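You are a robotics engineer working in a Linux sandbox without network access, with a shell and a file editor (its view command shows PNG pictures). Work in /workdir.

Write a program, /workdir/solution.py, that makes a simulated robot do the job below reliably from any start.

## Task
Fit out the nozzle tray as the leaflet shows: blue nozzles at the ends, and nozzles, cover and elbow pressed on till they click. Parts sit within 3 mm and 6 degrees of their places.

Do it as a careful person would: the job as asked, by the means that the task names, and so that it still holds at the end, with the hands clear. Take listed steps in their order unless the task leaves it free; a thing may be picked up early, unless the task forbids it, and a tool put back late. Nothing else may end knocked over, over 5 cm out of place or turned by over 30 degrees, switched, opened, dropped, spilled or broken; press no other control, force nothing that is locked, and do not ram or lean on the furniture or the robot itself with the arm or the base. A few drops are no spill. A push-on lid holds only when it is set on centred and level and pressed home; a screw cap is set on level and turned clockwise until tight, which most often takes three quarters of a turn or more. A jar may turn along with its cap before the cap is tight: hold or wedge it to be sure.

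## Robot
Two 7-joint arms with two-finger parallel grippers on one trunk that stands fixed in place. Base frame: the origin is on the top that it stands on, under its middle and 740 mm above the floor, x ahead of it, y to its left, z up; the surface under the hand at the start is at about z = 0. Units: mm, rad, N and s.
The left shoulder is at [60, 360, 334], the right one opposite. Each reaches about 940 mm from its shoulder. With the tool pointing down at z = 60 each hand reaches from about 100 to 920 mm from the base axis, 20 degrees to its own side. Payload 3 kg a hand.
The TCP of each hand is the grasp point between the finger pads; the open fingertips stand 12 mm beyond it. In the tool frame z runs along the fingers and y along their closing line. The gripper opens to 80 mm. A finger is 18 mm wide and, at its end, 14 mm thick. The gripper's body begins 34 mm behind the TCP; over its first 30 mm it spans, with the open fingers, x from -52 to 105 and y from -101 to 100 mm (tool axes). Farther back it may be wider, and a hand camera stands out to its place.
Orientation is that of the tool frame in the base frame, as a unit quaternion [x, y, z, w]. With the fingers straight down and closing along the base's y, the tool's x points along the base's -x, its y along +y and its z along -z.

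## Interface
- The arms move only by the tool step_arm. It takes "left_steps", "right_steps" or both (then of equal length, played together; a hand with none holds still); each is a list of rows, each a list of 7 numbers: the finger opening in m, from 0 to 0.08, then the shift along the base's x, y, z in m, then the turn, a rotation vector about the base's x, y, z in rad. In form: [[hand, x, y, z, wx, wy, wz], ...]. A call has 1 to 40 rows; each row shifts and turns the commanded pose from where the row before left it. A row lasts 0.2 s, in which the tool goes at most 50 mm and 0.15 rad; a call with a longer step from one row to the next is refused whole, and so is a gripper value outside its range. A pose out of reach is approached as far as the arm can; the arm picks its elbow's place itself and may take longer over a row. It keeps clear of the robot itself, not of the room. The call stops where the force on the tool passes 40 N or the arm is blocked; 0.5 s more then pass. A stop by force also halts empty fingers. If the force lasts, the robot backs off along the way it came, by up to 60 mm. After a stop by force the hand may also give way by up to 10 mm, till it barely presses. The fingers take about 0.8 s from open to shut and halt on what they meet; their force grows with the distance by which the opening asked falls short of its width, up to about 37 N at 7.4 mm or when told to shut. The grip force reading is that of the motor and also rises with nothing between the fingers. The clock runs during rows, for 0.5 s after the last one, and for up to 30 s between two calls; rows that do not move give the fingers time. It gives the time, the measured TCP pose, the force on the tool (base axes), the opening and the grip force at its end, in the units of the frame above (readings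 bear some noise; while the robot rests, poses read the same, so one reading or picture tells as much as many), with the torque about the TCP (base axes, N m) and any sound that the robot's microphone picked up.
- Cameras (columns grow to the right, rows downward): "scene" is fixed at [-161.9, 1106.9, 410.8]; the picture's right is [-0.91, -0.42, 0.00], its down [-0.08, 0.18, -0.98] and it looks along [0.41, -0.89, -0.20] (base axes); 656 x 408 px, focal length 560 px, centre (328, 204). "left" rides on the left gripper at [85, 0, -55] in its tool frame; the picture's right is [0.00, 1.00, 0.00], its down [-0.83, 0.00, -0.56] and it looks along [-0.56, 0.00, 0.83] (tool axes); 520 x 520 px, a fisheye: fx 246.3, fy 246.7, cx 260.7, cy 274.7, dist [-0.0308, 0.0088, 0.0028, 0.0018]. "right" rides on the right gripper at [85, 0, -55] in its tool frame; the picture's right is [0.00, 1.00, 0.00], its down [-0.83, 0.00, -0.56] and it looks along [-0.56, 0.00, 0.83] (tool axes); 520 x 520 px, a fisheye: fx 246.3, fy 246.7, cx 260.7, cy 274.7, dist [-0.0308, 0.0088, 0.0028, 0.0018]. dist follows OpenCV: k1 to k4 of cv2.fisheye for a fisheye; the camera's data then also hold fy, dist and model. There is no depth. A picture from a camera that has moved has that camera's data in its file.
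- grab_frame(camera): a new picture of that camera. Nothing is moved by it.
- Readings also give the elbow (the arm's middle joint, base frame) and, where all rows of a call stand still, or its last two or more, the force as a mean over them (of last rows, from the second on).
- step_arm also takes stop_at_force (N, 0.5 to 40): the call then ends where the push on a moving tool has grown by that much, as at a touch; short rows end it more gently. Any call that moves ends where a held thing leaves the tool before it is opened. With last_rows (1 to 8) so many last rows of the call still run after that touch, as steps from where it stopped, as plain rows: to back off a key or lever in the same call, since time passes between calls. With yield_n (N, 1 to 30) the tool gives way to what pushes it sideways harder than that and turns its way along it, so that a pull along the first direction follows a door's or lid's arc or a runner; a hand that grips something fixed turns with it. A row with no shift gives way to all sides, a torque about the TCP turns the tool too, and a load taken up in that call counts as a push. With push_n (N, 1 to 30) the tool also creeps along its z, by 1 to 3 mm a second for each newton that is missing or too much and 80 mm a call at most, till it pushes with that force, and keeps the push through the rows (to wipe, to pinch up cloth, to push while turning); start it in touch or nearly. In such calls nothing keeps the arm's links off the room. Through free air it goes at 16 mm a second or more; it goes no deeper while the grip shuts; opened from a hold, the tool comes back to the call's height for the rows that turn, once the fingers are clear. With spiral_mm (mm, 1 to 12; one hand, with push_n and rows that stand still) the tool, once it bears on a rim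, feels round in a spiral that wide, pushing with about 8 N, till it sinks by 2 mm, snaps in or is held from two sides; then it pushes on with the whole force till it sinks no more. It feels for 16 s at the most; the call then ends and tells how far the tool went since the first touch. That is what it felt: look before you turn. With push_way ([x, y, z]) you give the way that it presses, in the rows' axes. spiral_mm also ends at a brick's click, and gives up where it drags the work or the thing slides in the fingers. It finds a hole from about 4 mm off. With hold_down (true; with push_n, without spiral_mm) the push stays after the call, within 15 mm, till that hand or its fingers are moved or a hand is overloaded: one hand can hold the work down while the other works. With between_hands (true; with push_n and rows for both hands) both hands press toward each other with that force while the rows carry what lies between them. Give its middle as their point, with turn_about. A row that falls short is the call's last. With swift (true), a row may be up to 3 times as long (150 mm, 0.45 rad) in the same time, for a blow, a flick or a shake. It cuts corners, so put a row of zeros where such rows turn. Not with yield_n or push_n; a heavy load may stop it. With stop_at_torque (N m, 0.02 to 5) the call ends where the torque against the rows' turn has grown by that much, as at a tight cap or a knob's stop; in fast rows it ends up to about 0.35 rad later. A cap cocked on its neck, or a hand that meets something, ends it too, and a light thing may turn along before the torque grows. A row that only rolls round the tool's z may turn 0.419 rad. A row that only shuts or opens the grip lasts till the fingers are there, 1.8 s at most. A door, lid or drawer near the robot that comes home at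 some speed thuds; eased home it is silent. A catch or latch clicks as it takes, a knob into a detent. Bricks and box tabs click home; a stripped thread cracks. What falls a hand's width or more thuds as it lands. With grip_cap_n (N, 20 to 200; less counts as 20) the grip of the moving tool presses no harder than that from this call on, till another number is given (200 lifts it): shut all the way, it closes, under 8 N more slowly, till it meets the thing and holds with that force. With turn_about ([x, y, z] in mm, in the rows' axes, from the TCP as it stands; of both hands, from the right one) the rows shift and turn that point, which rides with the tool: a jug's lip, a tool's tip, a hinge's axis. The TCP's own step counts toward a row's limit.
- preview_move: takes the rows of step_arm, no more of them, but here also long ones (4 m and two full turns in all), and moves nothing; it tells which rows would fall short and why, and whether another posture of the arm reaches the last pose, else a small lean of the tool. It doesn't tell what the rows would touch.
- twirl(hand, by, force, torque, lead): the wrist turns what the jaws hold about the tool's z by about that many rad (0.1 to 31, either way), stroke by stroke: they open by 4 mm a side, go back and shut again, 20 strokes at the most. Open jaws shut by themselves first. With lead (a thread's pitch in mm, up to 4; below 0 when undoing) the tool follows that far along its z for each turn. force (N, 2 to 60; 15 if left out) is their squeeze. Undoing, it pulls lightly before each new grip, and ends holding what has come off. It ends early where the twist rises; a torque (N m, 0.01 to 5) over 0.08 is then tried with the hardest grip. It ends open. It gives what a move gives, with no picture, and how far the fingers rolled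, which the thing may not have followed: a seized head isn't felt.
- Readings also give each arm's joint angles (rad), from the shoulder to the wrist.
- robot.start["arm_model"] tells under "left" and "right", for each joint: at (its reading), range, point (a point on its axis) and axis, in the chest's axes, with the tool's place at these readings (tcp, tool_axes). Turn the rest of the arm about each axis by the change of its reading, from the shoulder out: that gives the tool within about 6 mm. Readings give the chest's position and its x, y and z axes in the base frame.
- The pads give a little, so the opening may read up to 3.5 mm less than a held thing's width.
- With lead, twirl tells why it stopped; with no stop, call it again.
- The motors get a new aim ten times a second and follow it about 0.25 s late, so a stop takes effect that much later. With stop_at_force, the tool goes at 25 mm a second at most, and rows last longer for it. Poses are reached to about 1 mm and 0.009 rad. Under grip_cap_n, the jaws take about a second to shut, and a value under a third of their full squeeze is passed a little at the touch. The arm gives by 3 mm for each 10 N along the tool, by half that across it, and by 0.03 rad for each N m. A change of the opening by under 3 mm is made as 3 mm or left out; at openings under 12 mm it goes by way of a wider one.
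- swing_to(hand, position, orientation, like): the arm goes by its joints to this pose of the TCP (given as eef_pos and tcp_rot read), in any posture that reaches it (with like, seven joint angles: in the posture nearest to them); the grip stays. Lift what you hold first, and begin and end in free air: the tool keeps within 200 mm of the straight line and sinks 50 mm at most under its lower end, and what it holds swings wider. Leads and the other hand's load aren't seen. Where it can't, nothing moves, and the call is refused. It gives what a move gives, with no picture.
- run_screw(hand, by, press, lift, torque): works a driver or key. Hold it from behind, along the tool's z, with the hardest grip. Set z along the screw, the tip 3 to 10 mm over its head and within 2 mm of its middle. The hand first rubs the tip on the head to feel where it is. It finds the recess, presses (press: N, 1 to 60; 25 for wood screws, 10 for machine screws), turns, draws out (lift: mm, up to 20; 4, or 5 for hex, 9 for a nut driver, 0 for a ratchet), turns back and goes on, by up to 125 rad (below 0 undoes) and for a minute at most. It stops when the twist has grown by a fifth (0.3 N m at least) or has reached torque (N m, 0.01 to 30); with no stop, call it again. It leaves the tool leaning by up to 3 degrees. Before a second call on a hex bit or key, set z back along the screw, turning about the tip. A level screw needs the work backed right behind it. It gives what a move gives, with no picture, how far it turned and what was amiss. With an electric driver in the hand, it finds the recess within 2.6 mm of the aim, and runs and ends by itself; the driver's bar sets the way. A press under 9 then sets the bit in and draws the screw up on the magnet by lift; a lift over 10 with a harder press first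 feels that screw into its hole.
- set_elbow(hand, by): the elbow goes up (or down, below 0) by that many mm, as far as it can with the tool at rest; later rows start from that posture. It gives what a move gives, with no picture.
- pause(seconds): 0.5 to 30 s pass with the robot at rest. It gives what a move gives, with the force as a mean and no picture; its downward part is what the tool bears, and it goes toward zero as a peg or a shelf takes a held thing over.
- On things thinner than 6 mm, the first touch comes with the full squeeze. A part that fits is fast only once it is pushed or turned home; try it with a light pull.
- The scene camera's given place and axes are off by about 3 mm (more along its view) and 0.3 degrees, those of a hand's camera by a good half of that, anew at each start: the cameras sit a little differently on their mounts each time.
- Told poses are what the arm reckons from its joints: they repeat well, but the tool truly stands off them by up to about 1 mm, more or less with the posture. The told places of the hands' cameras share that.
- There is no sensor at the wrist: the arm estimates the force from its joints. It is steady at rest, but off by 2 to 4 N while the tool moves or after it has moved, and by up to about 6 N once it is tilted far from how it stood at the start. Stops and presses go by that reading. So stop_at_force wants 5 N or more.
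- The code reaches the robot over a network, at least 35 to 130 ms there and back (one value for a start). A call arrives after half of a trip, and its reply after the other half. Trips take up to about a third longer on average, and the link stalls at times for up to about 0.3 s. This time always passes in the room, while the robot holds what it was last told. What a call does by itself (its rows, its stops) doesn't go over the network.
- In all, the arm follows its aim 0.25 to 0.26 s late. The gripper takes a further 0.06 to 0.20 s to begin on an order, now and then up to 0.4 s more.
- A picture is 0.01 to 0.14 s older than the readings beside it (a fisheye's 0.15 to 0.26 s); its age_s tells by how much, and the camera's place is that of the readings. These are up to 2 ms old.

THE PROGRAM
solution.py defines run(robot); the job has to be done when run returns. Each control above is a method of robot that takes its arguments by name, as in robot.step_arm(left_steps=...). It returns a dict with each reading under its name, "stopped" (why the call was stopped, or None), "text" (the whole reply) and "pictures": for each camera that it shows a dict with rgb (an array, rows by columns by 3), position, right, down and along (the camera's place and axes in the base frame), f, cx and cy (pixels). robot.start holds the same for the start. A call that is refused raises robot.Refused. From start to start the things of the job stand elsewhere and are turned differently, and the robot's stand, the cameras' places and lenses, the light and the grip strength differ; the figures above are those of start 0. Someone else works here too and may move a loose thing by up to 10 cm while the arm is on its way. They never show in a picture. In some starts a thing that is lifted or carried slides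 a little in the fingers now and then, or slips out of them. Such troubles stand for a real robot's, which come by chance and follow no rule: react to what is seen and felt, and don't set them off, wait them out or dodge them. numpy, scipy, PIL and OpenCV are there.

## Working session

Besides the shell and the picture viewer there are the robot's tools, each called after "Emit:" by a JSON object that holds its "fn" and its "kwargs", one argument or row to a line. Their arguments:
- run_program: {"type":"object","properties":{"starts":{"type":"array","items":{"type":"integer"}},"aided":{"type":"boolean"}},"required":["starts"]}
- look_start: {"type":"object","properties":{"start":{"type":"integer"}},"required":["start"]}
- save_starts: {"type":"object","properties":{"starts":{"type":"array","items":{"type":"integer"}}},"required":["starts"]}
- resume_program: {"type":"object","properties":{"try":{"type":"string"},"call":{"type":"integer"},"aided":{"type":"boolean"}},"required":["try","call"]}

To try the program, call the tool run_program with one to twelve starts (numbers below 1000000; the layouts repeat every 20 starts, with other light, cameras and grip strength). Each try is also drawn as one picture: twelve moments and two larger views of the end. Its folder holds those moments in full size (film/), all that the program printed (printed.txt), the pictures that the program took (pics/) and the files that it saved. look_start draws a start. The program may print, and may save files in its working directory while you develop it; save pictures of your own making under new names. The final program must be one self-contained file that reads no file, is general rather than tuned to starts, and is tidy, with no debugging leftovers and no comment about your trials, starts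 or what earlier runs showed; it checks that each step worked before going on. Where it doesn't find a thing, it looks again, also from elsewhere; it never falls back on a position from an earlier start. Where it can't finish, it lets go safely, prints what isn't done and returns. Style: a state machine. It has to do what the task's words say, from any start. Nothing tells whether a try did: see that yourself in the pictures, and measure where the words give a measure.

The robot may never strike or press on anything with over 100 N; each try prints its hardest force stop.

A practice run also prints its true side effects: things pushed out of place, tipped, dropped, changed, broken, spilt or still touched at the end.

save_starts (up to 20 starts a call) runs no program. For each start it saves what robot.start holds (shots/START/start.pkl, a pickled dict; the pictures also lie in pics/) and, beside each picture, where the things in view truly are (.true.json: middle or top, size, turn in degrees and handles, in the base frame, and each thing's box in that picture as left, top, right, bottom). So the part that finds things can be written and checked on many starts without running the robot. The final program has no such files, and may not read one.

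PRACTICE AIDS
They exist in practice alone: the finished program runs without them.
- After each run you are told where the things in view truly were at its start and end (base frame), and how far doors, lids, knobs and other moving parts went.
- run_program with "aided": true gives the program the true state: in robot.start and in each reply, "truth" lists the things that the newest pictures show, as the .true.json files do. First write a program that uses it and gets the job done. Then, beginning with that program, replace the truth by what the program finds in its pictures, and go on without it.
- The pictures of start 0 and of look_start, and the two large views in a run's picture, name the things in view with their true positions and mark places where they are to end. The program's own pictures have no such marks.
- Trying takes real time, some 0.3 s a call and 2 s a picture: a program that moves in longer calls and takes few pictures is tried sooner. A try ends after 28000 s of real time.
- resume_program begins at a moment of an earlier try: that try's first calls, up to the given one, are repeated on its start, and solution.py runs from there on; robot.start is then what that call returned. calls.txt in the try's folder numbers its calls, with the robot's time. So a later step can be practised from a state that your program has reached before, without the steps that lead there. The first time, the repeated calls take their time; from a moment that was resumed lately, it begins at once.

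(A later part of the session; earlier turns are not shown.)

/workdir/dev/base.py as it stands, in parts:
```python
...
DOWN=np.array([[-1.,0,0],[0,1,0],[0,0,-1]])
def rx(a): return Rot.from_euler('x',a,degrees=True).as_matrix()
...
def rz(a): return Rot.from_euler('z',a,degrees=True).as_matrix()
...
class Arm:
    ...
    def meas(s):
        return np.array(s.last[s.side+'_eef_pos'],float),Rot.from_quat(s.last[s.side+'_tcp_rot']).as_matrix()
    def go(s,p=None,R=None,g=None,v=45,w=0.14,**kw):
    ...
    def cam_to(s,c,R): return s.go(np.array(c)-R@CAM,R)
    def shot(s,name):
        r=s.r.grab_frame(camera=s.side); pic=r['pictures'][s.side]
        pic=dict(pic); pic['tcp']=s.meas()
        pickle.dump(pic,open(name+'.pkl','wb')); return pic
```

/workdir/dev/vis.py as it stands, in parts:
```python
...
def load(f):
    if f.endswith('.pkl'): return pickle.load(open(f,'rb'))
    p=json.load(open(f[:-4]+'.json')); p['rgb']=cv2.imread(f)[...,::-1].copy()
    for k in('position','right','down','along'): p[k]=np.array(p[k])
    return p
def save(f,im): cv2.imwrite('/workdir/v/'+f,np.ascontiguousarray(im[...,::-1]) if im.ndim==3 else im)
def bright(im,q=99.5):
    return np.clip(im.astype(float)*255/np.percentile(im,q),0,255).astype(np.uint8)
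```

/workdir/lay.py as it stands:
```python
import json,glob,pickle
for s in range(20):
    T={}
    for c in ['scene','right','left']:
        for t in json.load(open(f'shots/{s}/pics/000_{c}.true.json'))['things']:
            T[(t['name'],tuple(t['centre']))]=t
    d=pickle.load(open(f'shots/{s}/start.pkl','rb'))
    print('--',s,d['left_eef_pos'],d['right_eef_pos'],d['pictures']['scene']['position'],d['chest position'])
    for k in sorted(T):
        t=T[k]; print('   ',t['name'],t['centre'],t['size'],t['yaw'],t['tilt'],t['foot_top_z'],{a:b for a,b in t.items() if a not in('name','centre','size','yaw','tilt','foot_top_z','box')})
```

View /workdir/runs/009_start0/film.png

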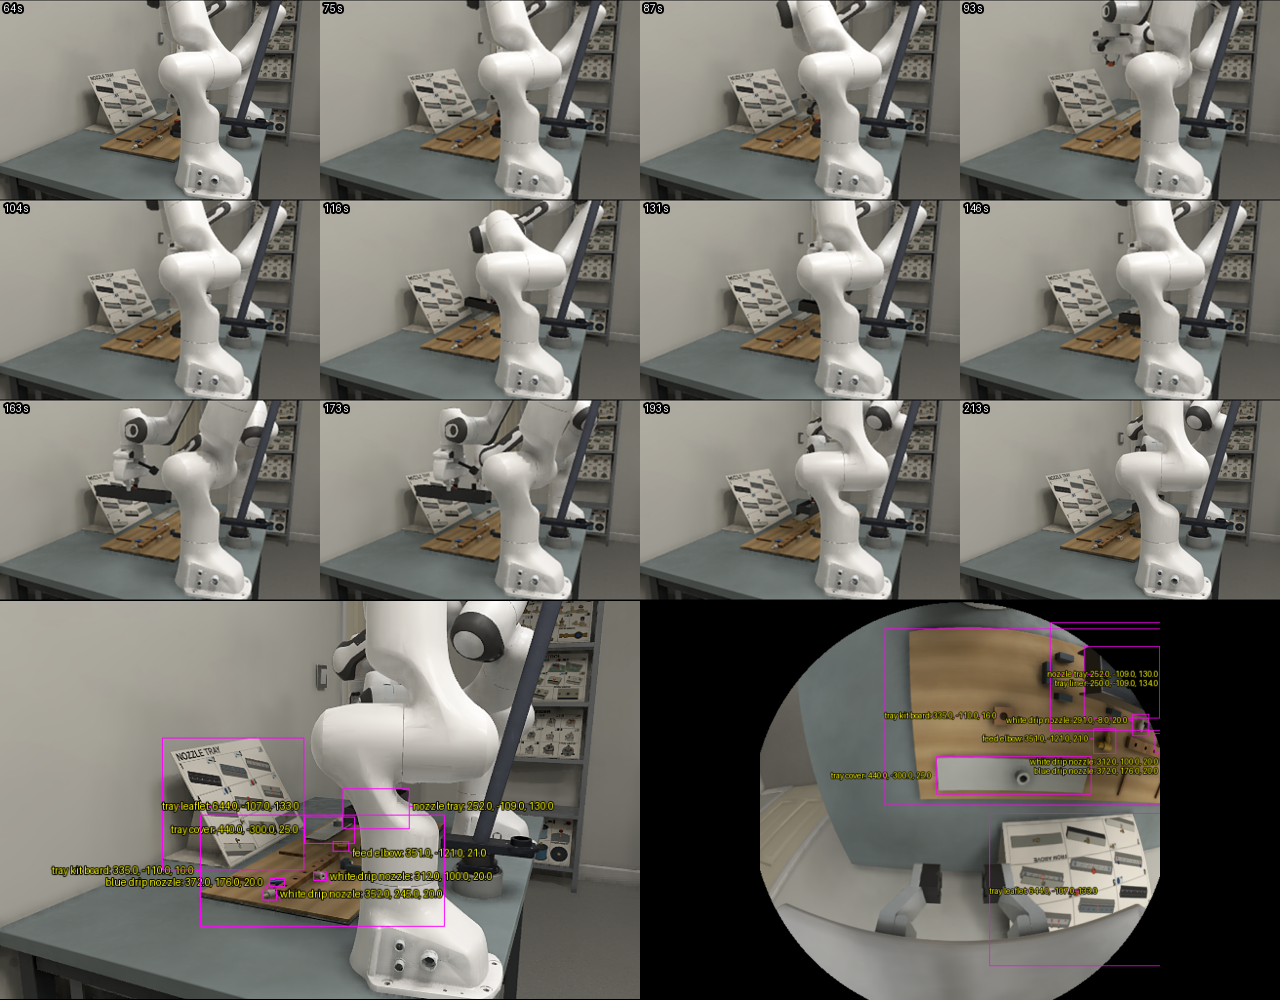

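```bash
cd /workdir; cat dev/vis.py dev/lib.py dev/dims.py dev/t3.py; python lay.py | head -80; cat runs/008_start0/calls.txt | tail -30
```

```text
import numpy as np, cv2, pickle, json
def project(pic,P):
    P=np.asarray(P,float); d=P-np.asarray(pic['position'])
    x=d@np.asarray(pic['right']); y=d@np.asarray(pic['down']); z=d@np.asarray(pic['along'])
    if pic.get('model')=='fisheye':
        r=np.hypot(x,y)+1e-9; th=np.arctan2(r,z); k=pic['dist']; t2=th*th
        td=th*(1+t2*(k[0]+t2*(k[1]+t2*(k[2]+t2*k[3]))))
        return np.stack([pic['cx']+pic['f']*td*x/r,pic['cy']+pic['fy']*td*y/r],-1)
    return np.stack([pic['cx']+pic['f']*x/z,pic['cy']+pic['f']*y/z],-1)
def plane(pic,o,u,v,w,h,s):
    a,b=np.meshgrid((np.arange(w)-w/2)/s,(np.arange(h)-h/2)/s)
    P=np.asarray(o)+a[...,None]*np.asarray(u)+b[...,None]*np.asarray(v)
    m=project(pic,P).astype(np.float32)
    return cv2.remap(pic['rgb'],m[...,0],m[...,1],cv2.INTER_CUBIC)
def load(f):
    if f.endswith('.pkl'): return pickle.load(open(f,'rb'))
    p=json.load(open(f[:-4]+'.json')); p['rgb']=cv2.imread(f)[...,::-1].copy()
    for k in('position','right','down','along'): p[k]=np.array(p[k])
    return p
def save(f,im): cv2.imwrite('/workdir/v/'+f,np.ascontiguousarray(im[...,::-1]) if im.ndim==3 else im)
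def bright(im,q=99.5):
    return np.clip(im.astype(float)*255/np.percentile(im,q),0,255).astype(np.uint8)
import glob,pickle,json,os,sys
_ns=globals()
for _f in sorted(glob.glob('/workdir/src/*.py')):
    exec(compile(open(_f).read(),_f,'exec'),_ns)
from vis import load,save,bright
import sys; sys.path.insert(0,'dev')
from lib import *
from scipy.optimize import least_squares
from scipy.spatial import cKDTree
d=pickle.load(open('shots/0/start.pkl','rb')); M=calibrate_mount(View(d['pictures']['right'],80))
def V(n): return View(load(f'runs/00{3 if n[0]=="t" else 4}_start0/{n}.pkl'),80,M)
def blk(v): return [(Shape(fingers(v.gap)+HAND_BODY[:3]),v.tool)]
def overlay(v,sh,T,half=45,z=4,blockers=None):
    P,t=visible_outline(sh,T,v,blk(v) if blockers is None else blockers); uv=v.project(apply(T,P)); c=((uv.min(0)+uv.max(0))/2).round().astype(int) if len(uv) else np.array([260,260])
    im=cv2.getRectSubPix((255*np.clip(v.rgb*.8,0,1)**.7).astype(np.uint8),(2*half+1,2*half+1),(float(c[0]),float(c[1])))
    im=cv2.resize(im,None,fx=z,fy=z,interpolation=cv2.INTER_CUBIC)
    for u in uv: cv2.circle(im,tuple(int(round(a)) for a in (u-c+half+.5)*z-.5),1,(0,255,0),-1)
    return im
def dimfit(make,q,T,views,sigma,name):
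    q=np.array(q,float); Ts=[T]*len(views); q0=q.copy()
    for it,reach in enumerate((3,2,1.5,1.5)):
        sh=make(q); f=fit_edges(sh,T,[(v,blk(v)) for v in views],sigma,reaches=(4,3,2) if it==0 else (2,1.5)); T=f.T
        data=[]
        for v in views:
            Tv=fit_edges(sh,T,[(v,blk(v))],[.3,.3,.1,0,0,0],reaches=(2,1.5)).T
            P,t=visible_outline(sh,Tv,v,blk(v)); uv,n=image_normals(v,Tv,P,t); o,c=find_edges(v,uv,n,reach)
            eye=apply(inverse(Tv),v.eye)
            data.append((v,Tv,P[c>.08],(uv+o[:,None]*n)[c>.08],n[c>.08],eye))
        def res(y):
            sh=make(y[:len(q)]); out=[(y[:len(q)]-q0)*.05,y[len(q):]*.3]
            for v,Tv,P,aim,n,eye in data:
                Q,_=gather_edges(sh.drawn,eye,.15); Q=Q[cKDTree(Q).query(P)[1]]
                out.append(((v.project(apply(Tv,Q)+y[len(q):])-aim)*n).sum(1))
            return np.concatenate(out)
        y=np.r_[q,0,0,0]
        for k in range(3):
            r=res(y); J=np.stack([(res(y+.1*e)-res(y-.1*e))/.2 for e in np.eye(len(y))],1); w=1/(1+(r/.5)**2); w[:len(y)]=1
            y=y-np.linalg.solve(J.T@(w[:,None]*J),J.T@(w*r))
        q=y[:len(q)]; T=pose(y[len(q):])@T
    print(name,'dims',q.round(2),'at',T[:3,3].round(2),'x',T[:3,0].round(3),'z',T[:3,2].round(3),'support',round(f.support,2),'res',np.median(np.abs(r)).round(2))
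    return [overlay(v,make(q),T) for v in views]
if __name__=='__main__':
    print(M[:3,3])
    rows=[]
    noz=lambda q:Shape([Rod((0,0,0),(0,0,q[0]),q[1]),Rod((0,0,-q[2]),(0,0,0),q[3])],step=1)
    def lying(x,y,z,yaw): return pose((x,y,z))@turn(EZ,yaw)@turn(EX,90)
    rows.append(dimfit(noz,[18,8,12,4],lying(312,99,20,-26+180-90-180+0)@shift(z=-3),[V(n) for n in('top7','top9','o4','o5')],[2,2,1,3,3,10],'white1'))
    rows.append(dimfit(noz,[18,8,12,4],lying(360,-76,20,59-90)@shift(z=-3),[V(n) for n in('top6','top1','o3','top7')],[2,2,1,3,3,10],'white2'))
    stand=lambda q:Shape([Rod((0,0,0),(0,0,q[0]),q[1])],[Ring((0,0,q[0]),q[2])],step=1)
    rows.append(dimfit(stand,[18,8,3.5],pose((340,68,25)),[V(n) for n in('top7','top8','o4','o5')],[2,2,1,0,0,0],'stand'))
    cone=lambda q:Shape([Rod((0,0,0),(0,0,q[0]),q[1])],step=1)
    rows.append(dimfit(cone,[18,14],pose((332,-154,12)),[V(n) for n in('top6','o2','o3','o6')],[2,2,.5,0,0,0],'cone'))
    elb=lambda q:Shape([Rod((0,0,0),(0,0,q[0]),q[1]),Rod((0,0,-q[2]),(0,0,0),q[3]),Rod((0,0,q[4]),(q[5],0,q[4]),q[6]),Rod((q[5],0,q[4]),(q[7],0,q[4]),q[8])],step=1)
    rows.append(dimfit(elb,[24,9,12,6,16,20,5,29,6.7],lying(331,-387,21,-18)@shift(-10,0,-6),[V(n) for n in('top4','o1','o0','top2')],[2,2,1,3,3,10],'elbow'))
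    save('a.png',np.vstack([np.hstack(r) for r in rows]))
import sys; sys.path.insert(0,'dev')
from vis import *
def grid(im,s,x0,y0,step=10):
    im=im.copy(); h,w=im.shape[:2]
    ov=im.copy()
    for k in range(-30,31):
        x=int(round(w/2+(k*step-x0)*s)); y=int(round(h/2-(k*step-y0)*s))
        c=(255,0,0) if k==0 else (0,160,255)
        cv2.line(ov,(x,0),(x,h),c,1); cv2.line(ov,(0,y),(w,y),c,1)
        if k%2==0:
            cv2.putText(im,str(k*step),(x+1,12),0,.4,(255,255,0),1); cv2.putText(im,str(k*step),(0,y-1),0,.4,(255,255,0),1)
            cv2.putText(ov,str(k*step),(x+1,12),0,.4,(255,255,0),1); cv2.putText(ov,str(k*step),(0,y-1),0,.4,(255,255,0),1)
    return cv2.addWeighted(im,.7,ov,.3,0)
if __name__=='__main__':
    ims=[]
    for n in ['h0','h6','h3','h7']:
        p=load(f'runs/004_start0/{n}.pkl'); o,R=p['other']; print(n,o,p['gap'],p['position'])
        ims.append(grid(bright(plane(p,o+[0,0,60],[1,0,0],[0,0,-1],780,600,3)),3,0,60))
    save('a.png',np.vstack([np.hstack(ims[:2]),np.hstack(ims[2:])]))
-- 0 [570.3, 290.7, 332.5] [475.8, -218.5, 372.9] [-161.9 1106.9  410.8] [0.1, -0.1, 334.1]
    blue drip nozzle [371.0, 178.0, 20.0] [16.0, 16.0, 30.0] 35.0 90 [12.0, 28.0] {}
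    blue drip nozzle [385.0, -7.0, 20.0] [16.0, 16.0, 30.0] 105.0 90 [12.0, 28.0] {}
    feed elbow [331.0, -387.0, 20.0] [38.0, 18.0, 36.0] -18.0 90 [10.0, 30.0] {}
    nozzle tray [250.0, -110.0, 35.0] [300.0, 62.0, 46.0] -90.0 0 [12.0, 58.0] {}
    splash cone [332.0, -154.0, 23.0] [28.0, 28.0, 22.0] 41.0 0 [12.0, 34.0] {}
    tray cover [440.0, -300.0, 25.0] [300.0, 62.0, 25.0] -90.0 0 [12.0, 37.0] {}
    tray kit board [335.0, -110.0, 16.0] [760.0, 320.0, 32.0] -90.0 0 [0.0, 32.0] {}
    tray leaflet [624.0, -110.0, 133.0] [420.0, 193.0, 265.0] -91.0 0 [0.0, 265.0] {}
    tray liner [440.0, 80.0, 30.0] [292.0, 54.0, 20.0] -90.0 0 [20.0, 40.0] {}
    white drip nozzle [312.0, 99.0, 20.0] [16.0, 16.0, 30.0] -26.0 90 [12.0, 28.0] {}
    white drip nozzle [340.0, 68.0, 28.0] [16.0, 16.0, 30.0] -90.0 0 [13.0, 43.0] {}
    white drip nozzle [351.0, 245.0, 20.0] [16.0, 16.0, 30.0] 82.0 90 [12.0, 28.0] {}
    white drip nozzle [360.0, -76.0, 20.0] [16.0, 16.0, 30.0] 59.0 90 [12.0, 28.0] {}
-- 1 [575.0, 262.6, 291.0] [522.5, -200.6, 293.7] [ -75.4 1038.3  636.1] [0.0, 0.0, 333.8]
    blue drip nozzle [366.0, 34.0, 20.0] [16.0, 16.0, 30.0] -17.0 90 [9.0, 31.0] {}
    blue drip nozzle [378.0, 186.0, 20.0] [16.0, 16.0, 30.0] 62.0 90 [11.0, 29.0] {}
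    feed elbow [371.0, -398.0, 20.0] [38.0, 18.0, 36.0] 97.0 90 [10.0, 30.0] {}
    nozzle tray [250.0, -110.0, 35.0] [300.0, 62.0, 46.0] -90.0 0 [12.0, 58.0] {}
    splash cone [509.0, -21.0, 14.0] [28.0, 28.0, 22.0] 89.0 89 [-4.0, 31.0] {}
    tray cover [440.0, -300.0, 25.0] [300.0, 62.0, 25.0] -90.0 0 [12.0, 37.0] {}
    tray kit board [335.0, -110.0, 16.0] [760.0, 320.0, 32.0] -90.0 0 [0.0, 32.0] {}
    tray leaflet [620.0, -110.0, 133.0] [420.0, 193.0, 265.0] -90.0 0 [0.0, 265.0] {}
    tray liner [440.0, 80.0, 30.0] [292.0, 54.0, 20.0] -90.0 0 [20.0, 40.0] {}
    white drip nozzle [311.0, 107.0, 20.0] [16.0, 16.0, 30.0] 161.0 90 [10.0, 29.0] {}
    white drip nozzle [340.0, 68.0, 28.0] [16.0, 16.0, 30.0] -90.0 0 [13.0, 43.0] {}
    white drip nozzle [355.0, 237.0, 20.0] [16.0, 16.0, 30.0] -169.0 90 [10.0, 29.0] {}
    white drip nozzle [388.0, -19.0, 20.0] [16.0, 16.0, 30.0] 44.0 90 [10.0, 30.0] {}
-- 2 [582.7, 176.1, 283.2] [537.1, -193.3, 332.7] [101.3 680.8 499.2] [-0.0, -0.1, 333.9]
    blue drip nozzle [340.0, 156.0, 28.0] [16.0, 16.0, 30.0] -90.0 0 [13.0, 43.0] {}
    blue drip nozzle [375.0, -34.0, 20.0] [16.0, 16.0, 30.0] 82.0 90 [12.0, 28.0] {}
    feed elbow [335.0, -350.0, 31.0] [38.0, 18.0, 36.0] -90.0 0 [13.0, 49.0] {}
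    nozzle tray [250.0, -110.0, 35.0] [300.0, 62.0, 46.0] -90.0 0 [12.0, 58.0] {}
    splash cone [328.0, -245.0, 23.0] [28.0, 28.0, 22.0] 41.0 0 [12.0, 34.0] {}
    tray cover [440.0, -300.0, 25.0] [300.0, 62.0, 25.0] -90.0 0 [12.0, 37.0] {}
    tray kit board [335.0, -110.0, 16.0] [760.0, 320.0, 32.0] -90.0 0 [0.0, 32.0] {}
    tray leaflet [618.0, -85.0, 133.0] [420.0, 193.0, 265.0] -91.0 0 [0.0, 265.0] {}
    tray liner [440.0, 80.0, 30.0] [292.0, 54.0, 20.0] -90.0 0 [20.0, 40.0] {}
    white drip nozzle [310.0, 205.0, 20.0] [16.0, 16.0, 30.0] -130.0 90 [12.0, 28.0] {}
    white drip nozzle [338.0, -94.0, 20.0] [16.0, 16.0, 30.0] -26.0 90 [12.0, 28.0] {}
    white drip nozzle [340.0, 112.0, 28.0] [16.0, 16.0, 30.0] -90.0 0 [13.0, 43.0] {}
    white drip nozzle [379.0, 16.0, 20.0] [16.0, 16.0, 30.0] -117.0 90 [12.0, 28.0] {}
-- 3 [610.2, 284.9, 288.2] [621.7, -244.3, 315.6] [ 120.4 -969.7  378.7] [0.0, -0.1, 334.1]
    blue drip nozzle [340.0, 24.0, 28.0] [16.0, 16.0, 30.0] -90.0 0 [13.0, 43.0] {}
    blue drip nozzle [340.0, 156.0, 28.0] [16.0, 16.0, 30.0] -90.0 0 [13.0, 43.0] {}
    feed elbow [390.0, -420.0, 20.0] [38.0, 18.0, 36.0] -85.0 90 [10.0, 30.0] {}
    splash cone [330.0, -259.0, 23.0] [28.0, 28.0, 22.0] -105.0 0 [12.0, 34.0] {}
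    tray cover [468.0, -248.0, 25.0] [300.0, 62.0, 25.0] -87.0 0 [12.0, 37.0] {}
    tray kit board [335.0, -110.0, 16.0] [760.0, 320.0, 32.0] -90.0 0 [0.0, 32.0] {}
    tray leaflet [623.0, -105.0, 133.0] [420.0, 193.0, 265.0] -89.0 0 [0.0, 265.0] {}
    tray liner [440.0, 80.0, 30.0] [292.0, 54.0, 20.0] -90.0 0 [20.0, 40.0] {}
    white drip nozzle [340.0, -20.0, 28.0] [16.0, 16.0, 30.0] -90.0 0 [13.0, 43.0] {}
    white drip nozzle [340.0, 112.0, 28.0] [16.0, 16.0, 30.0] -90.0 0 [13.0, 43.0] {}
    white drip nozzle [367.0, 69.0, 20.0] [16.0, 16.0, 30.0] 160.0 90 [10.0, 30.0] {}
    white drip nozzle [367.0, 232.0, 20.0] [16.0, 16.0, 30.0] -21.0 90 [9.0, 31.0] {}
-- 4 [609.4, 216.0, 268.8] [605.9, -192.6, 283.6] [ 80.7 757.2 376.4] [-0.0, 0.1, 334.2]
    blue drip nozzle [340.0, 24.0, 28.0] [16.0, 16.0, 30.0] -90.0 0 [13.0, 43.0] {}
    blue drip nozzle [340.0, 156.0, 28.0] [16.0, 16.0, 30.0] -90.0 0 [13.0, 43.0] {}
    feed elbow [373.0, -333.0, 20.0] [38.0, 18.0, 36.0] -71.0 90 [10.0, 30.0] {}
    nozzle tray [250.0, -110.0, 35.0] [300.0, 62.0, 46.0] -90.0 0 [12.0, 58.0] {}
    splash cone [344.0, -275.0, 23.0] [28.0, 28.0, 22.0] -73.0 0 [12.0, 34.0] {}
    tray cover [442.0, -246.0, 25.0] [300.0, 62.0, 25.0] -94.0 0 [12.0, 37.0] {}
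    tray kit board [335.0, -110.0, 16.0] [760.0, 320.0, 32.0] -90.0 0 [0.0, 32.0] {}
    tray leaflet [612.0, -103.0, 133.0] [420.0, 193.0, 265.0] -90.0 0 [0.0, 265.0] {}
    tray liner [440.0, 80.0, 30.0] [292.0, 54.0, 20.0] -90.0 0 [20.0, 40.0] {}
    white drip nozzle [318.0, 254.0, 20.0] [16.0, 16.0, 30.0] 25.0 90 [12.0, 28.0] {}
    white drip nozzle [331.0, -63.0, 20.0] [16.0, 16.0, 30.0] 86.0 90 [12.0, 28.0] {}
    white drip nozzle [370.0, 121.0, 20.0] [16.0, 16.0, 30.0] 78.0 90 [12.0, 28.0] {}
    white drip nozzle [385.0, 89.0, 20.0] [16.0, 16.0, 30.0] -6.0 90 [12.0, 28.0] {}
-- 5 [522.8, 200.6, 280.8] [646.3, -266.1, 352.5] [  31.6 -850.2  537.3] [0.0, 0.1, 334.0]
    blue drip nozzle [311.0, 153.0, 20.0] [16.0, 16.0, 30.0] -114.0 90 [12.0, 28.0] {}
    blue drip nozzle [381.0, -5.0, 20.0] [16.0, 16.0, 30.0] -73.0 90 [12.0, 28.0] {}
    feed elbow [362.0, -434.0, 20.0] [38.0, 18.0, 36.0] -114.0 90 [10.0, 30.0] {}
    splash cone [375.0, -191.0, 23.0] [28.0, 28.0, 22.0] 151.0 0 [12.0, 34.0] {}
    tray cover [440.0, -300.0, 25.0] [300.0, 62.0, 25.0] -90.0 0 [12.0, 37.0] {}
    tray leaflet [622.0, -52.0, 133.0] [420.0, 193.0, 265.0] -93.0 0 [0.0, 265.0] {}
    tray liner [440.0, 80.0, 30.0] [292.0, 54.0, 20.0] -90.0 0 [20.0, 40.0] {}
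    white drip nozzle [340.0, 112.0, 28.0] [16.0, 16.0, 30.0] -90.0 0 [13.0, 43.0] {}
    white drip nozzle [340.0, 200.0, 28.0] [16.0, 16.0, 30.0] -90.0 0 [13.0, 43.0] {}
    white drip nozzle [366.0, -45.0, 20.0] [16.0, 16.0, 30.0] -143.0 90 [12.0, 28.0] {}
68 58.4 s step_arm
69 59.2 s step_arm
70 59.9 s step_arm
71 60.7 s step_arm
72 61.5 s step_arm
73 62.2 s step_arm
74 63.0 s step_arm
75 63.8 s step_arm
76 64.5 s step_arm
77 65.4 s step_arm
78 66.1 s step_arm
79 66.9 s step_arm
80 67.7 s step_arm
81 68.4 s step_arm
82 69.2 s step_arm
83 69.9 s step_arm
84 70.7 s step_arm
85 71.5 s step_arm
86 72.2 s step_arm
87 72.3 s grab_frame
88 73.1 s step_arm
89 74.5 s step_arm
90 75.5 s step_arm
91 76.5 s pause
92 76.6 s grab_frame
93 77.9 s step_arm
94 79.2 s step_arm
95 81.8 s step_arm
96 82.6 s step_arm
97 82.6 s grab_frameTraceback (most recent call last):
  File "/workdir/lay.py", line 10, in <module>
    t=T[k]; print('   ',t['name'],t['centre'],t['size'],t['yaw'],t['tilt'],t['foot_top_z'],{a:b for a,b in t.items() if a not in('name','centre','size','yaw','tilt','foot_top_z','box')})
            ~~~~~^^^^^^^^^^^^^^^^^^^^^^^^^^^^^^^^^^^^^^^^^^^^^^^^^^^^^^^^^^^^^^^^^^^^^^^^^^^^^^^^^^^^^^^^^^^^^^^^^^^^^^^^^^^^^^^^^^^^^^^^^^^^^^^^^^^^^^^^^^^^^^^^^^^^^^^^^^^^^^^^^^^^^^^^^
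BrokenPipeError: [Errno 32] Broken pipe
```

```bash
cd /workdir; cat > dev/show.py <<'E'
import sys; sys.path.insert(0,'/workdir/dev')
from vis import *
fs=sys.argv[1:]
ims=[]
for f in fs:
    p=load(f); im=bright(p['rgb']).copy(); im=(255*(im/255.)**.8).astype(np.uint8); cv2.putText(im,f.split('/')[-1],(5,15),0,.5,(255,255,0),1); ims.append(im)
while len(ims)%3: ims.append(ims[0]*0)
save('a.png',np.vstack([np.hstack(ims[i:i+3]) for i in range(0,len(ims),3)]))
E
d=runs/009_start0; python dev/show.py $d/cone_in.pkl $d/cone_under.pkl $d/cone_over.pkl $d/el_hover.pkl $d/el_inA.pkl $d/ho_A.pkl
```

```text
(no output)
```

View /workdir/v/a.png

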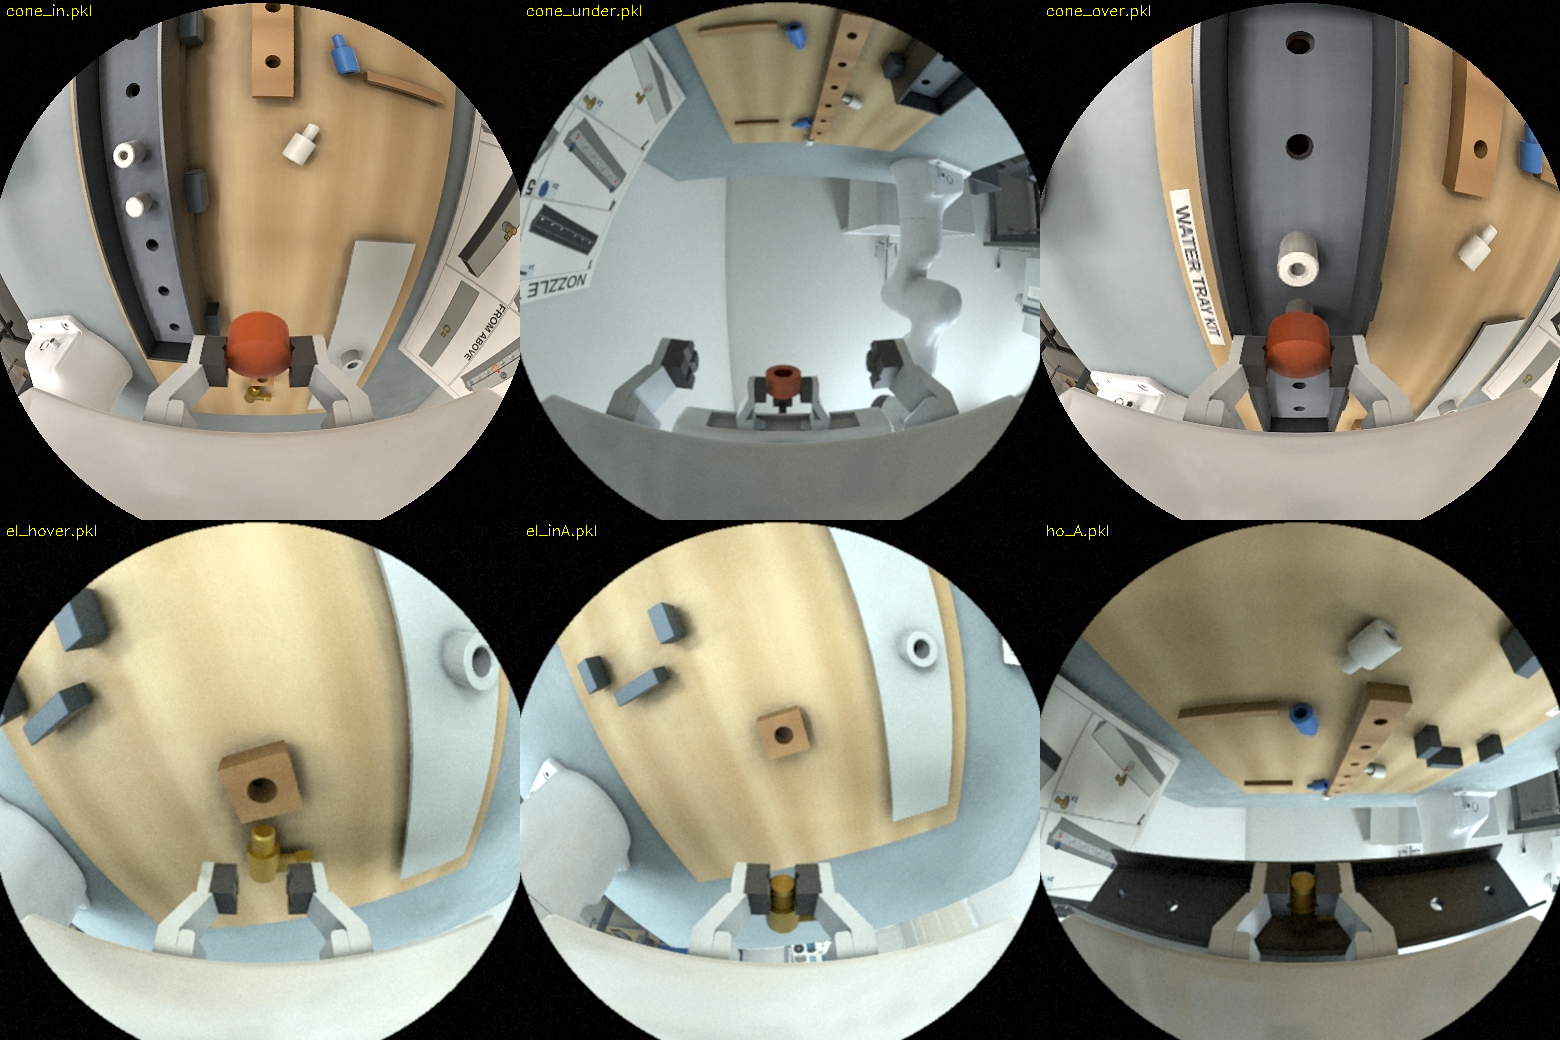

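```bash
cd /workdir; cp dev/base.py solution.py; cat >> solution.py <<'E'
def brief(r,side):
    print('  t',r['time_s'],r[side+'_eef_pos'],r[side+'_tcp_rot'],'F',r[side+'_ft_force'],'gap',r[side+'_finger_gap'],(r['stopped'] or '')[:30],r.get('heard'))
def run(robot):
    L=Arm(robot,'left'); R=Arm(robot,'right')
    def B(): brief(L.last,'left')
    def press(n,lim=36):
        for k in range(n):
            L.go(L.p-[0,0,1.5]); B()
            if L.last['stopped'] or L.last['left_ft_force'][2]>lim or L.last.get('heard'): break
    def under(name,c):
        Rr=rx(62)@rz(90)@DOWN
        R.go([c[0],-350,250],rz(90)@DOWN); R.cam_to(c,Rr); R.last=robot.pause(seconds=.5); p=R.shot(name); p['other']=L.meas(); pickle.dump(p,open(name+'.pkl','wb')); R.go([c[0],-420,280],rz(90)@DOWN)
    L.go([250,-74,130]); L.go([332,-154,130],rz(-35)@DOWN,g=44); L.go([332,-154,32]); L.go(g=0); B(); L.go([332,-154,130]); L.shot('cone_in')
    L.go([250,-110,130]); L.go([250,-110,74]); L.shot('cone_over'); press(18,14); L.go(g=33); B()
    if L.last['left_finger_gap']<31: return
    L.go([250,-110,130]); L.shot('cone_done')
    R.go([400,-560,300])
    L.go([440,-300,130],DOWN,g=44); L.go([440,-300,37]); L.go(g=0); B(); L.go([440,-300,130]); L.shot('cover_in')
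    L.go([400,0,330]); under('cover_under',[400,-220,200])
    L.go([250,-110,130]); L.go([250,-110,86]); L.shot('cover_over'); press(18); L.go(g=40); L.go([250,-110,130]); L.shot('cover_done')
    L.go([380,200,250],g=34)
    ax=np.array([-0.305,-0.952,0]); sh=np.array([323.3,-378.2,21])
    z=np.array([0,0,-1.]); x=-ax; RA=np.array([x,np.cross(z,x),z]).T
    p=sh-ax*11; R.go([p[0],p[1],130],DOWN,g=22); R.go(R=RA); R.go([p[0],p[1],60]); R.shot('el_hover'); R.go([p[0],p[1],27.5],v=10,stop_at_force=8); R.go(g=0); brief(R.last,'right'); R.go([p[0],p[1],130]); R.shot('el_inA')
    RH=rx(45)@rz(90)@DOWN; print(RH.round(2))
    R.go([390,-100,140],rz(30)@DOWN); R.go(R=RH); R.go([390,-50,125]); brief(R.last,'right'); print(R.last['right_joint angles'],R.last['right_elbow'])
    a=-RH[:,0]; c=R.p+RH[:,2]*6.5
    RB=rx(-45)@DOWN; print(RB.round(2),a)
    L.go(c+a*110,RB); L.go(c+a*62); B(); print(L.last['left_joint angles'],L.last['left_elbow']); L.shot('ho_standoff'); R.shot('ho_A')
    L.go(c+a*32,v=8,stop_at_force=8); B(); L.shot('ho_at'); L.go(g=0); B(); brief(L.last,'right'); R.go(g=24); R.go(R.p-RH[:,2]*50); L.shot('ho_done'); R.shot('ho_A2')
    R.go([400,-400,280],DOWN)
    L.go([300,-60,160],DOWN); L.shot('el_inB'); L.go(R=rz(-90)@DOWN); L.go([250,-110,160]); L.go([250,-110,114]); L.shot('el_over'); press(20); L.go(g=30); L.go([250,-110,160]); L.shot('el_done')
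E
```

```text
(no output)
```

Emit:
{"fn": "resume_program", "kwargs": {
  "try": "008_start0",
  "call": 96
}}

```text
start 0: the program ran to its end; ended at 194 s after 106 calls; force stops 0; side effects: none; picture: runs/010_start0/film.png
truly, at the start (base frame, mm): tray liner middle [440.0, 80.0, 30.0], turned -90.0 degrees; splash cone middle [332.0, -154.0, 23.0], turned 41.0 degrees; white drip nozzle middle [351.0, 245.0, 20.0], turned 82.0 degrees; white drip nozzle middle [312.0, 99.0, 20.0], turned -26.0 degrees; blue drip nozzle middle [371.0, 178.0, 20.0], turned 35.0 degrees; white drip nozzle middle [340.0, 68.0, 28.0], turned -90.0 degrees; white drip nozzle middle [360.0, -76.0, 20.0], turned 59.0 degrees; blue drip nozzle middle [385.0, -7.0, 20.0], turned 105.0 degrees; tray cover middle [440.0, -300.0, 25.0], turned -90.0 degrees; feed elbow middle [331.0, -387.0, 20.0], turned -18.0 degrees; tray leaflet middle [624.0, -110.0, 133.0], turned -91.0 degrees; tray kit board middle [335.0, -110.0, 16.0], turned -90.0 degrees; nozzle tray middle [250.0, -110.0, 35.0], turned -90.0 degrees
truly, at the end (base frame, mm): white drip nozzle middle [352.0, 245.0, 20.0], turned -8.0 degrees; white drip nozzle middle [312.0, 100.0, 20.0], turned 63.0 degrees; blue drip nozzle middle [372.0, 176.0, 20.0], turned -55.0 degrees; white drip nozzle middle [361.0, -77.0, 20.0], turned -31.0 degrees; blue drip nozzle middle [387.0, -7.0, 20.0], turned 16.0 degrees; tray cover middle [250.0, -110.0, 65.0], turned -90.0 degrees; feed elbow middle [252.0, -100.0, 83.0], turned 83.0 degrees; nozzle tray middle [250.0, -110.0, 35.0], turned -90.0 degrees; tray kit board middle [335.0, -110.0, 16.0], turned -90.0 degrees; tray leaflet middle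 [624.0, -110.0, 133.0], turned -91.0 degrees
 136.6 [250.0, -110.1, 78.1] [-0.001, 1.0, -0.001, 0.001] F [-5.1, 8.0, 18.0] gap 23.5  snap
  t 152.2 [326.7, -367.6, 26.6] [0.808, 0.589, 0.0, 0.001] F [0.9, 0.0, 0.0] gap 10.5  None
[[-0.   -1.    0.  ]
 [-0.71  0.    0.71]
 [-0.71  0.   -0.71]]
  t 161.1 [389.8, -50.0, 125.0] [-0.651, 0.657, 0.271, 0.269] F [1.4, -2.8, 1.4] gap 10.5  None
[-1.216, -0.372, 1.871, 2.621, 1.852, 0.915, -2.44] [86.1, -204.0, 619.9]
[[-1.    0.    0.  ]
 [ 0.    0.71 -0.71]
 [ 0.   -0.71 -0.71]] [2.22044605e-16 7.07106781e-01 7.07106781e-01]
  t 163.8 [390.1, -1.6, 164.9] [0.0, 0.924, -0.383, 0.0] F [-0.8, 0.6, -1.3] gap 34.3  None
[0.993, 0.073, -0.227, 2.536, 1.7, 0.555, -0.773] [132.1, 282.9, 643.0]
  t 165.7 [390.1, -22.3, 143.1] [0.0, 0.924, -0.383, 0.0] F [-0.9, 0.5, -1.6] gap 34.3  None
  t 166.9 [390.2, -22.2, 143.2] [0.0, 0.924, -0.383, 0.0] F [0.0, 0.6, -0.7] gap 17.0  None
  t 166.9 [389.4, -49.7, 124.9] [-0.65, 0.656, 0.271, 0.269] F [0.9, -3.0, 0.3] gap 10.5  None
  t 179.7 [250.2, -109.3, 113.0] [0.705, 0.709, -0.001, 0.0] F [-1.6, -0.7, 1.3] gap 17.0  None
  t 180.5 [250.1, -109.5, 111.5] [0.705, 0.709, -0.001, 0.0] F [-0.9, -0.3, 0.2] gap 17.0  None
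  t 181.2 [250.2, -109.7, 109.7] [0.705, 0.709, -0.001, 0.0] F [-1.9, -1.4, -0.1] gap 17.0  None
  t 182.0 [250.3, -109.7, 108.5] [0.705, 0.709, -0.001, 0.0] F [-1.6, -1.1, -0.6] gap 17.0  None
  t 182.8 [250.3, -110.2, 108.0] [0.705, 0.709, 0.0, 0.001] F [-0.7, -0.9, 1.8] gap 17.0  None
  t 183.5 [250.2, -109.7, 105.4] [0.705, 0.709, -0.001, 0.0] F [-0.6, -0.5, 0.2] gap 17.0  None
  t 184.3 [250.4, -110.0, 104.0] [0.705, 0.709, -0.001, 0.0] F [-2.9, -0.8, 0.5] gap 17.0  None
  t 185.1 [250.1, -110.2, 102.6] [0.705, 0.709, 0.0, 0.001] F [-1.8, -0.9, 0.7] gap 17.0  None
  t 185.8 [250.1, -110.3, 101.1] [0.705, 0.709, 0.0, 0.001] F [-1.6, -0.6, 0.8] gap 17.0  None
  t 186.6 [250.3, -110.2, 99.8] [0.705, 0.709, 0.0, 0.001] F [-1.8, 0.0, 1.4] gap 17.0  None
  t 187.3 [250.4, -110.4, 99.7] [0.705, 0.709, 0.0, 0.0] F [-2.2, 0.6, 4.8] gap 17.0  None
  t 188.1 [250.4, -110.5, 99.6] [0.705, 0.709, 0.0, 0.001] F [-1.8, -0.1, 6.8] gap 17.0  None
  t 188.9 [250.4, -110.6, 99.6] [0.705, 0.709, -0.001, 0.001] F [-2.1, 0.4, 9.3] gap 17.0  None
  t 189.6 [250.6, -111.1, 99.3] [0.705, 0.709, -0.001, 0.001] F [-2.9, 2.4, 14.2] gap 17.0  None
  t 190.4 [250.7, -111.2, 99.3] [0.705, 0.71, -0.002, 0.002] F [-3.6, 3.7, 16.6] gap 17.0  None
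  t 191.2 [250.7, -111.0, 98.3] [0.705, 0.71, -0.002, 0.002] F [-4.2, 5.8, 19.8] gap 17.0  snap
```

```bash
cd /workdir; d=runs/010_start0; head -40 $d/printed.txt; python dev/show.py $d/cone_over.pkl $d/cone_done.pkl $d/cover_in.pkl $d/cover_under.pkl $d/cover_over.pkl $d/cover_done.pkl; cp v/a.png v/b.png;  python dev/show.py $d/ho_standoff.pkl $d/ho_A.pkl $d/ho_at.pkl $d/el_inB.pkl $d/el_over.pkl $d/el_done.pkl
```

```text
  t 88.3 [331.2, -154.2, 32.6] [0.3, 0.954, 0.0, -0.001] F [-1.0, 0.0, 0.1] gap 26.5  None
  t 92.5 [249.7, -110.0, 73.3] [0.3, 0.954, -0.001, -0.001] F [-1.3, 1.2, 0.6] gap 26.5  None
  t 93.3 [250.0, -110.3, 71.8] [0.3, 0.954, -0.001, -0.001] F [-2.0, -0.9, -0.5] gap 26.5  None
  t 94.0 [249.9, -110.1, 70.1] [0.3, 0.954, -0.001, -0.001] F [-0.8, -0.3, 0.6] gap 26.5  None
  t 94.8 [249.9, -110.1, 68.6] [0.3, 0.954, -0.001, -0.001] F [-1.2, 0.3, -0.4] gap 26.5  None
  t 95.6 [249.7, -110.2, 67.5] [0.3, 0.954, -0.001, -0.001] F [-0.5, 0.2, 0.0] gap 26.5  None
  t 96.3 [249.8, -110.0, 65.4] [0.3, 0.954, -0.001, -0.001] F [-1.1, 0.3, 1.1] gap 26.5  None
  t 97.1 [249.9, -110.2, 64.3] [0.3, 0.954, -0.001, -0.001] F [-0.4, 0.0, 0.3] gap 26.5  None
  t 97.9 [249.7, -110.4, 62.7] [0.3, 0.954, -0.001, -0.001] F [-1.7, 1.1, 0.7] gap 26.5  None
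  t 98.6 [249.8, -110.4, 61.3] [0.299, 0.954, 0.0, -0.001] F [-1.6, -1.5, 0.7] gap 26.5  None
  t 99.4 [250.2, -110.2, 59.8] [0.299, 0.954, 0.0, -0.001] F [-1.0, 0.8, -0.8] gap 26.5  None
  t 100.2 [250.2, -110.2, 58.3] [0.299, 0.954, 0.0, -0.001] F [-1.8, 0.3, 1.0] gap 26.5  None
  t 100.9 [249.9, -110.2, 57.0] [0.3, 0.954, -0.001, -0.001] F [-1.6, 0.4, 1.2] gap 26.5  None
  t 101.7 [250.2, -110.2, 55.6] [0.3, 0.954, -0.001, -0.001] F [-0.2, 1.2, 1.5] gap 26.5  None
  t 102.5 [250.4, -110.4, 55.3] [0.3, 0.954, -0.001, 0.0] F [-1.0, 1.9, 6.3] gap 26.5  None
  t 103.2 [250.5, -110.7, 55.3] [0.3, 0.954, -0.001, 0.0] F [-1.6, 2.7, 9.3] gap 26.5  None
  t 104.0 [250.5, -110.7, 55.3] [0.3, 0.954, -0.001, 0.0] F [-1.3, 2.0, 11.6] gap 26.5  None
  t 104.8 [250.5, -110.7, 55.3] [0.3, 0.954, -0.001, 0.001] F [-2.0, 3.9, 16.8] gap 26.5  None
  t 107.1 [250.5, -110.8, 55.1] [0.299, 0.954, -0.001, 0.0] F [-0.5, 1.4, 0.8] gap 32.6  None
  t 114.2 [439.3, -300.7, 38.1] [-0.002, 1.0, 0.001, 0.003] F [-0.3, 0.2, 0.4] gap 23.5  None
  t 129.7 [250.4, -110.4, 84.6] [-0.001, 1.0, -0.001, 0.0] F [-0.9, -0.2, 0.3] gap 23.5  None
  t 130.5 [250.3, -110.5, 83.6] [-0.002, 1.0, 0.0, 0.0] F [-1.8, -1.3, -0.3] gap 23.5  None
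  t 131.3 [250.4, -110.5, 82.1] [-0.001, 1.0, -0.001, 0.0] F [-0.6, -0.3, -0.1] gap 23.5  None
  t 132.0 [250.4, -110.6, 80.6] [-0.001, 1.0, -0.001, 0.0] F [-0.7, 0.2, -1.5] gap 23.5  None
  t 132.8 [250.3, -110.4, 79.2] [-0.001, 1.0, -0.001, 0.0] F [-0.7, -0.5, 0.1] gap 23.5  None
  t 133.5 [250.4, -110.6, 79.0] [-0.001, 1.0, 0.0, 0.0] F [-1.7, 1.9, 7.0] gap 23.5  None
  t 134.3 [250.3, -110.7, 79.0] [-0.001, 1.0, 0.0, 0.0] F [-1.9, 1.6, 7.4] gap 23.5  None
  t 135.1 [250.3, -110.7, 79.0] [-0.001, 1.0, -0.001, 0.0] F [-2.2, 3.1, 10.7] gap 23.5  None
  t 135.8 [250.4, -110.7, 78.8] [-0.001, 1.0, -0.001, 0.0] F [-3.1, 5.3, 16.0] gap 23.5  None
  t 136.6 [250.0, -110.1, 78.1] [-0.001, 1.0, -0.001, 0.001] F [-5.1, 8.0, 18.0] gap 23.5  snap
  t 152.2 [326.7, -367.6, 26.6] [0.808, 0.589, 0.0, 0.001] F [0.9, 0.0, 0.0] gap 10.5  None
[[-0.   -1.    0.  ]
 [-0.71  0.    0.71]
 [-0.71  0.   -0.71]]
  t 161.1 [389.8, -50.0, 125.0] [-0.651, 0.657, 0.271, 0.269] F [1.4, -2.8, 1.4] gap 10.5  None
[-1.216, -0.372, 1.871, 2.621, 1.852, 0.915, -2.44] [86.1, -204.0, 619.9]
[[-1.    0.    0.  ]
 [ 0.    0.71 -0.71]
 [ 0.   -0.71 -0.71]] [2.22044605e-16 7.07106781e-01 7.07106781e-01]
  t 163.8 [390.1, -1.6, 164.9] [0.0, 0.924, -0.383, 0.0] F [-0.8, 0.6, -1.3] gap 34.3  None
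```

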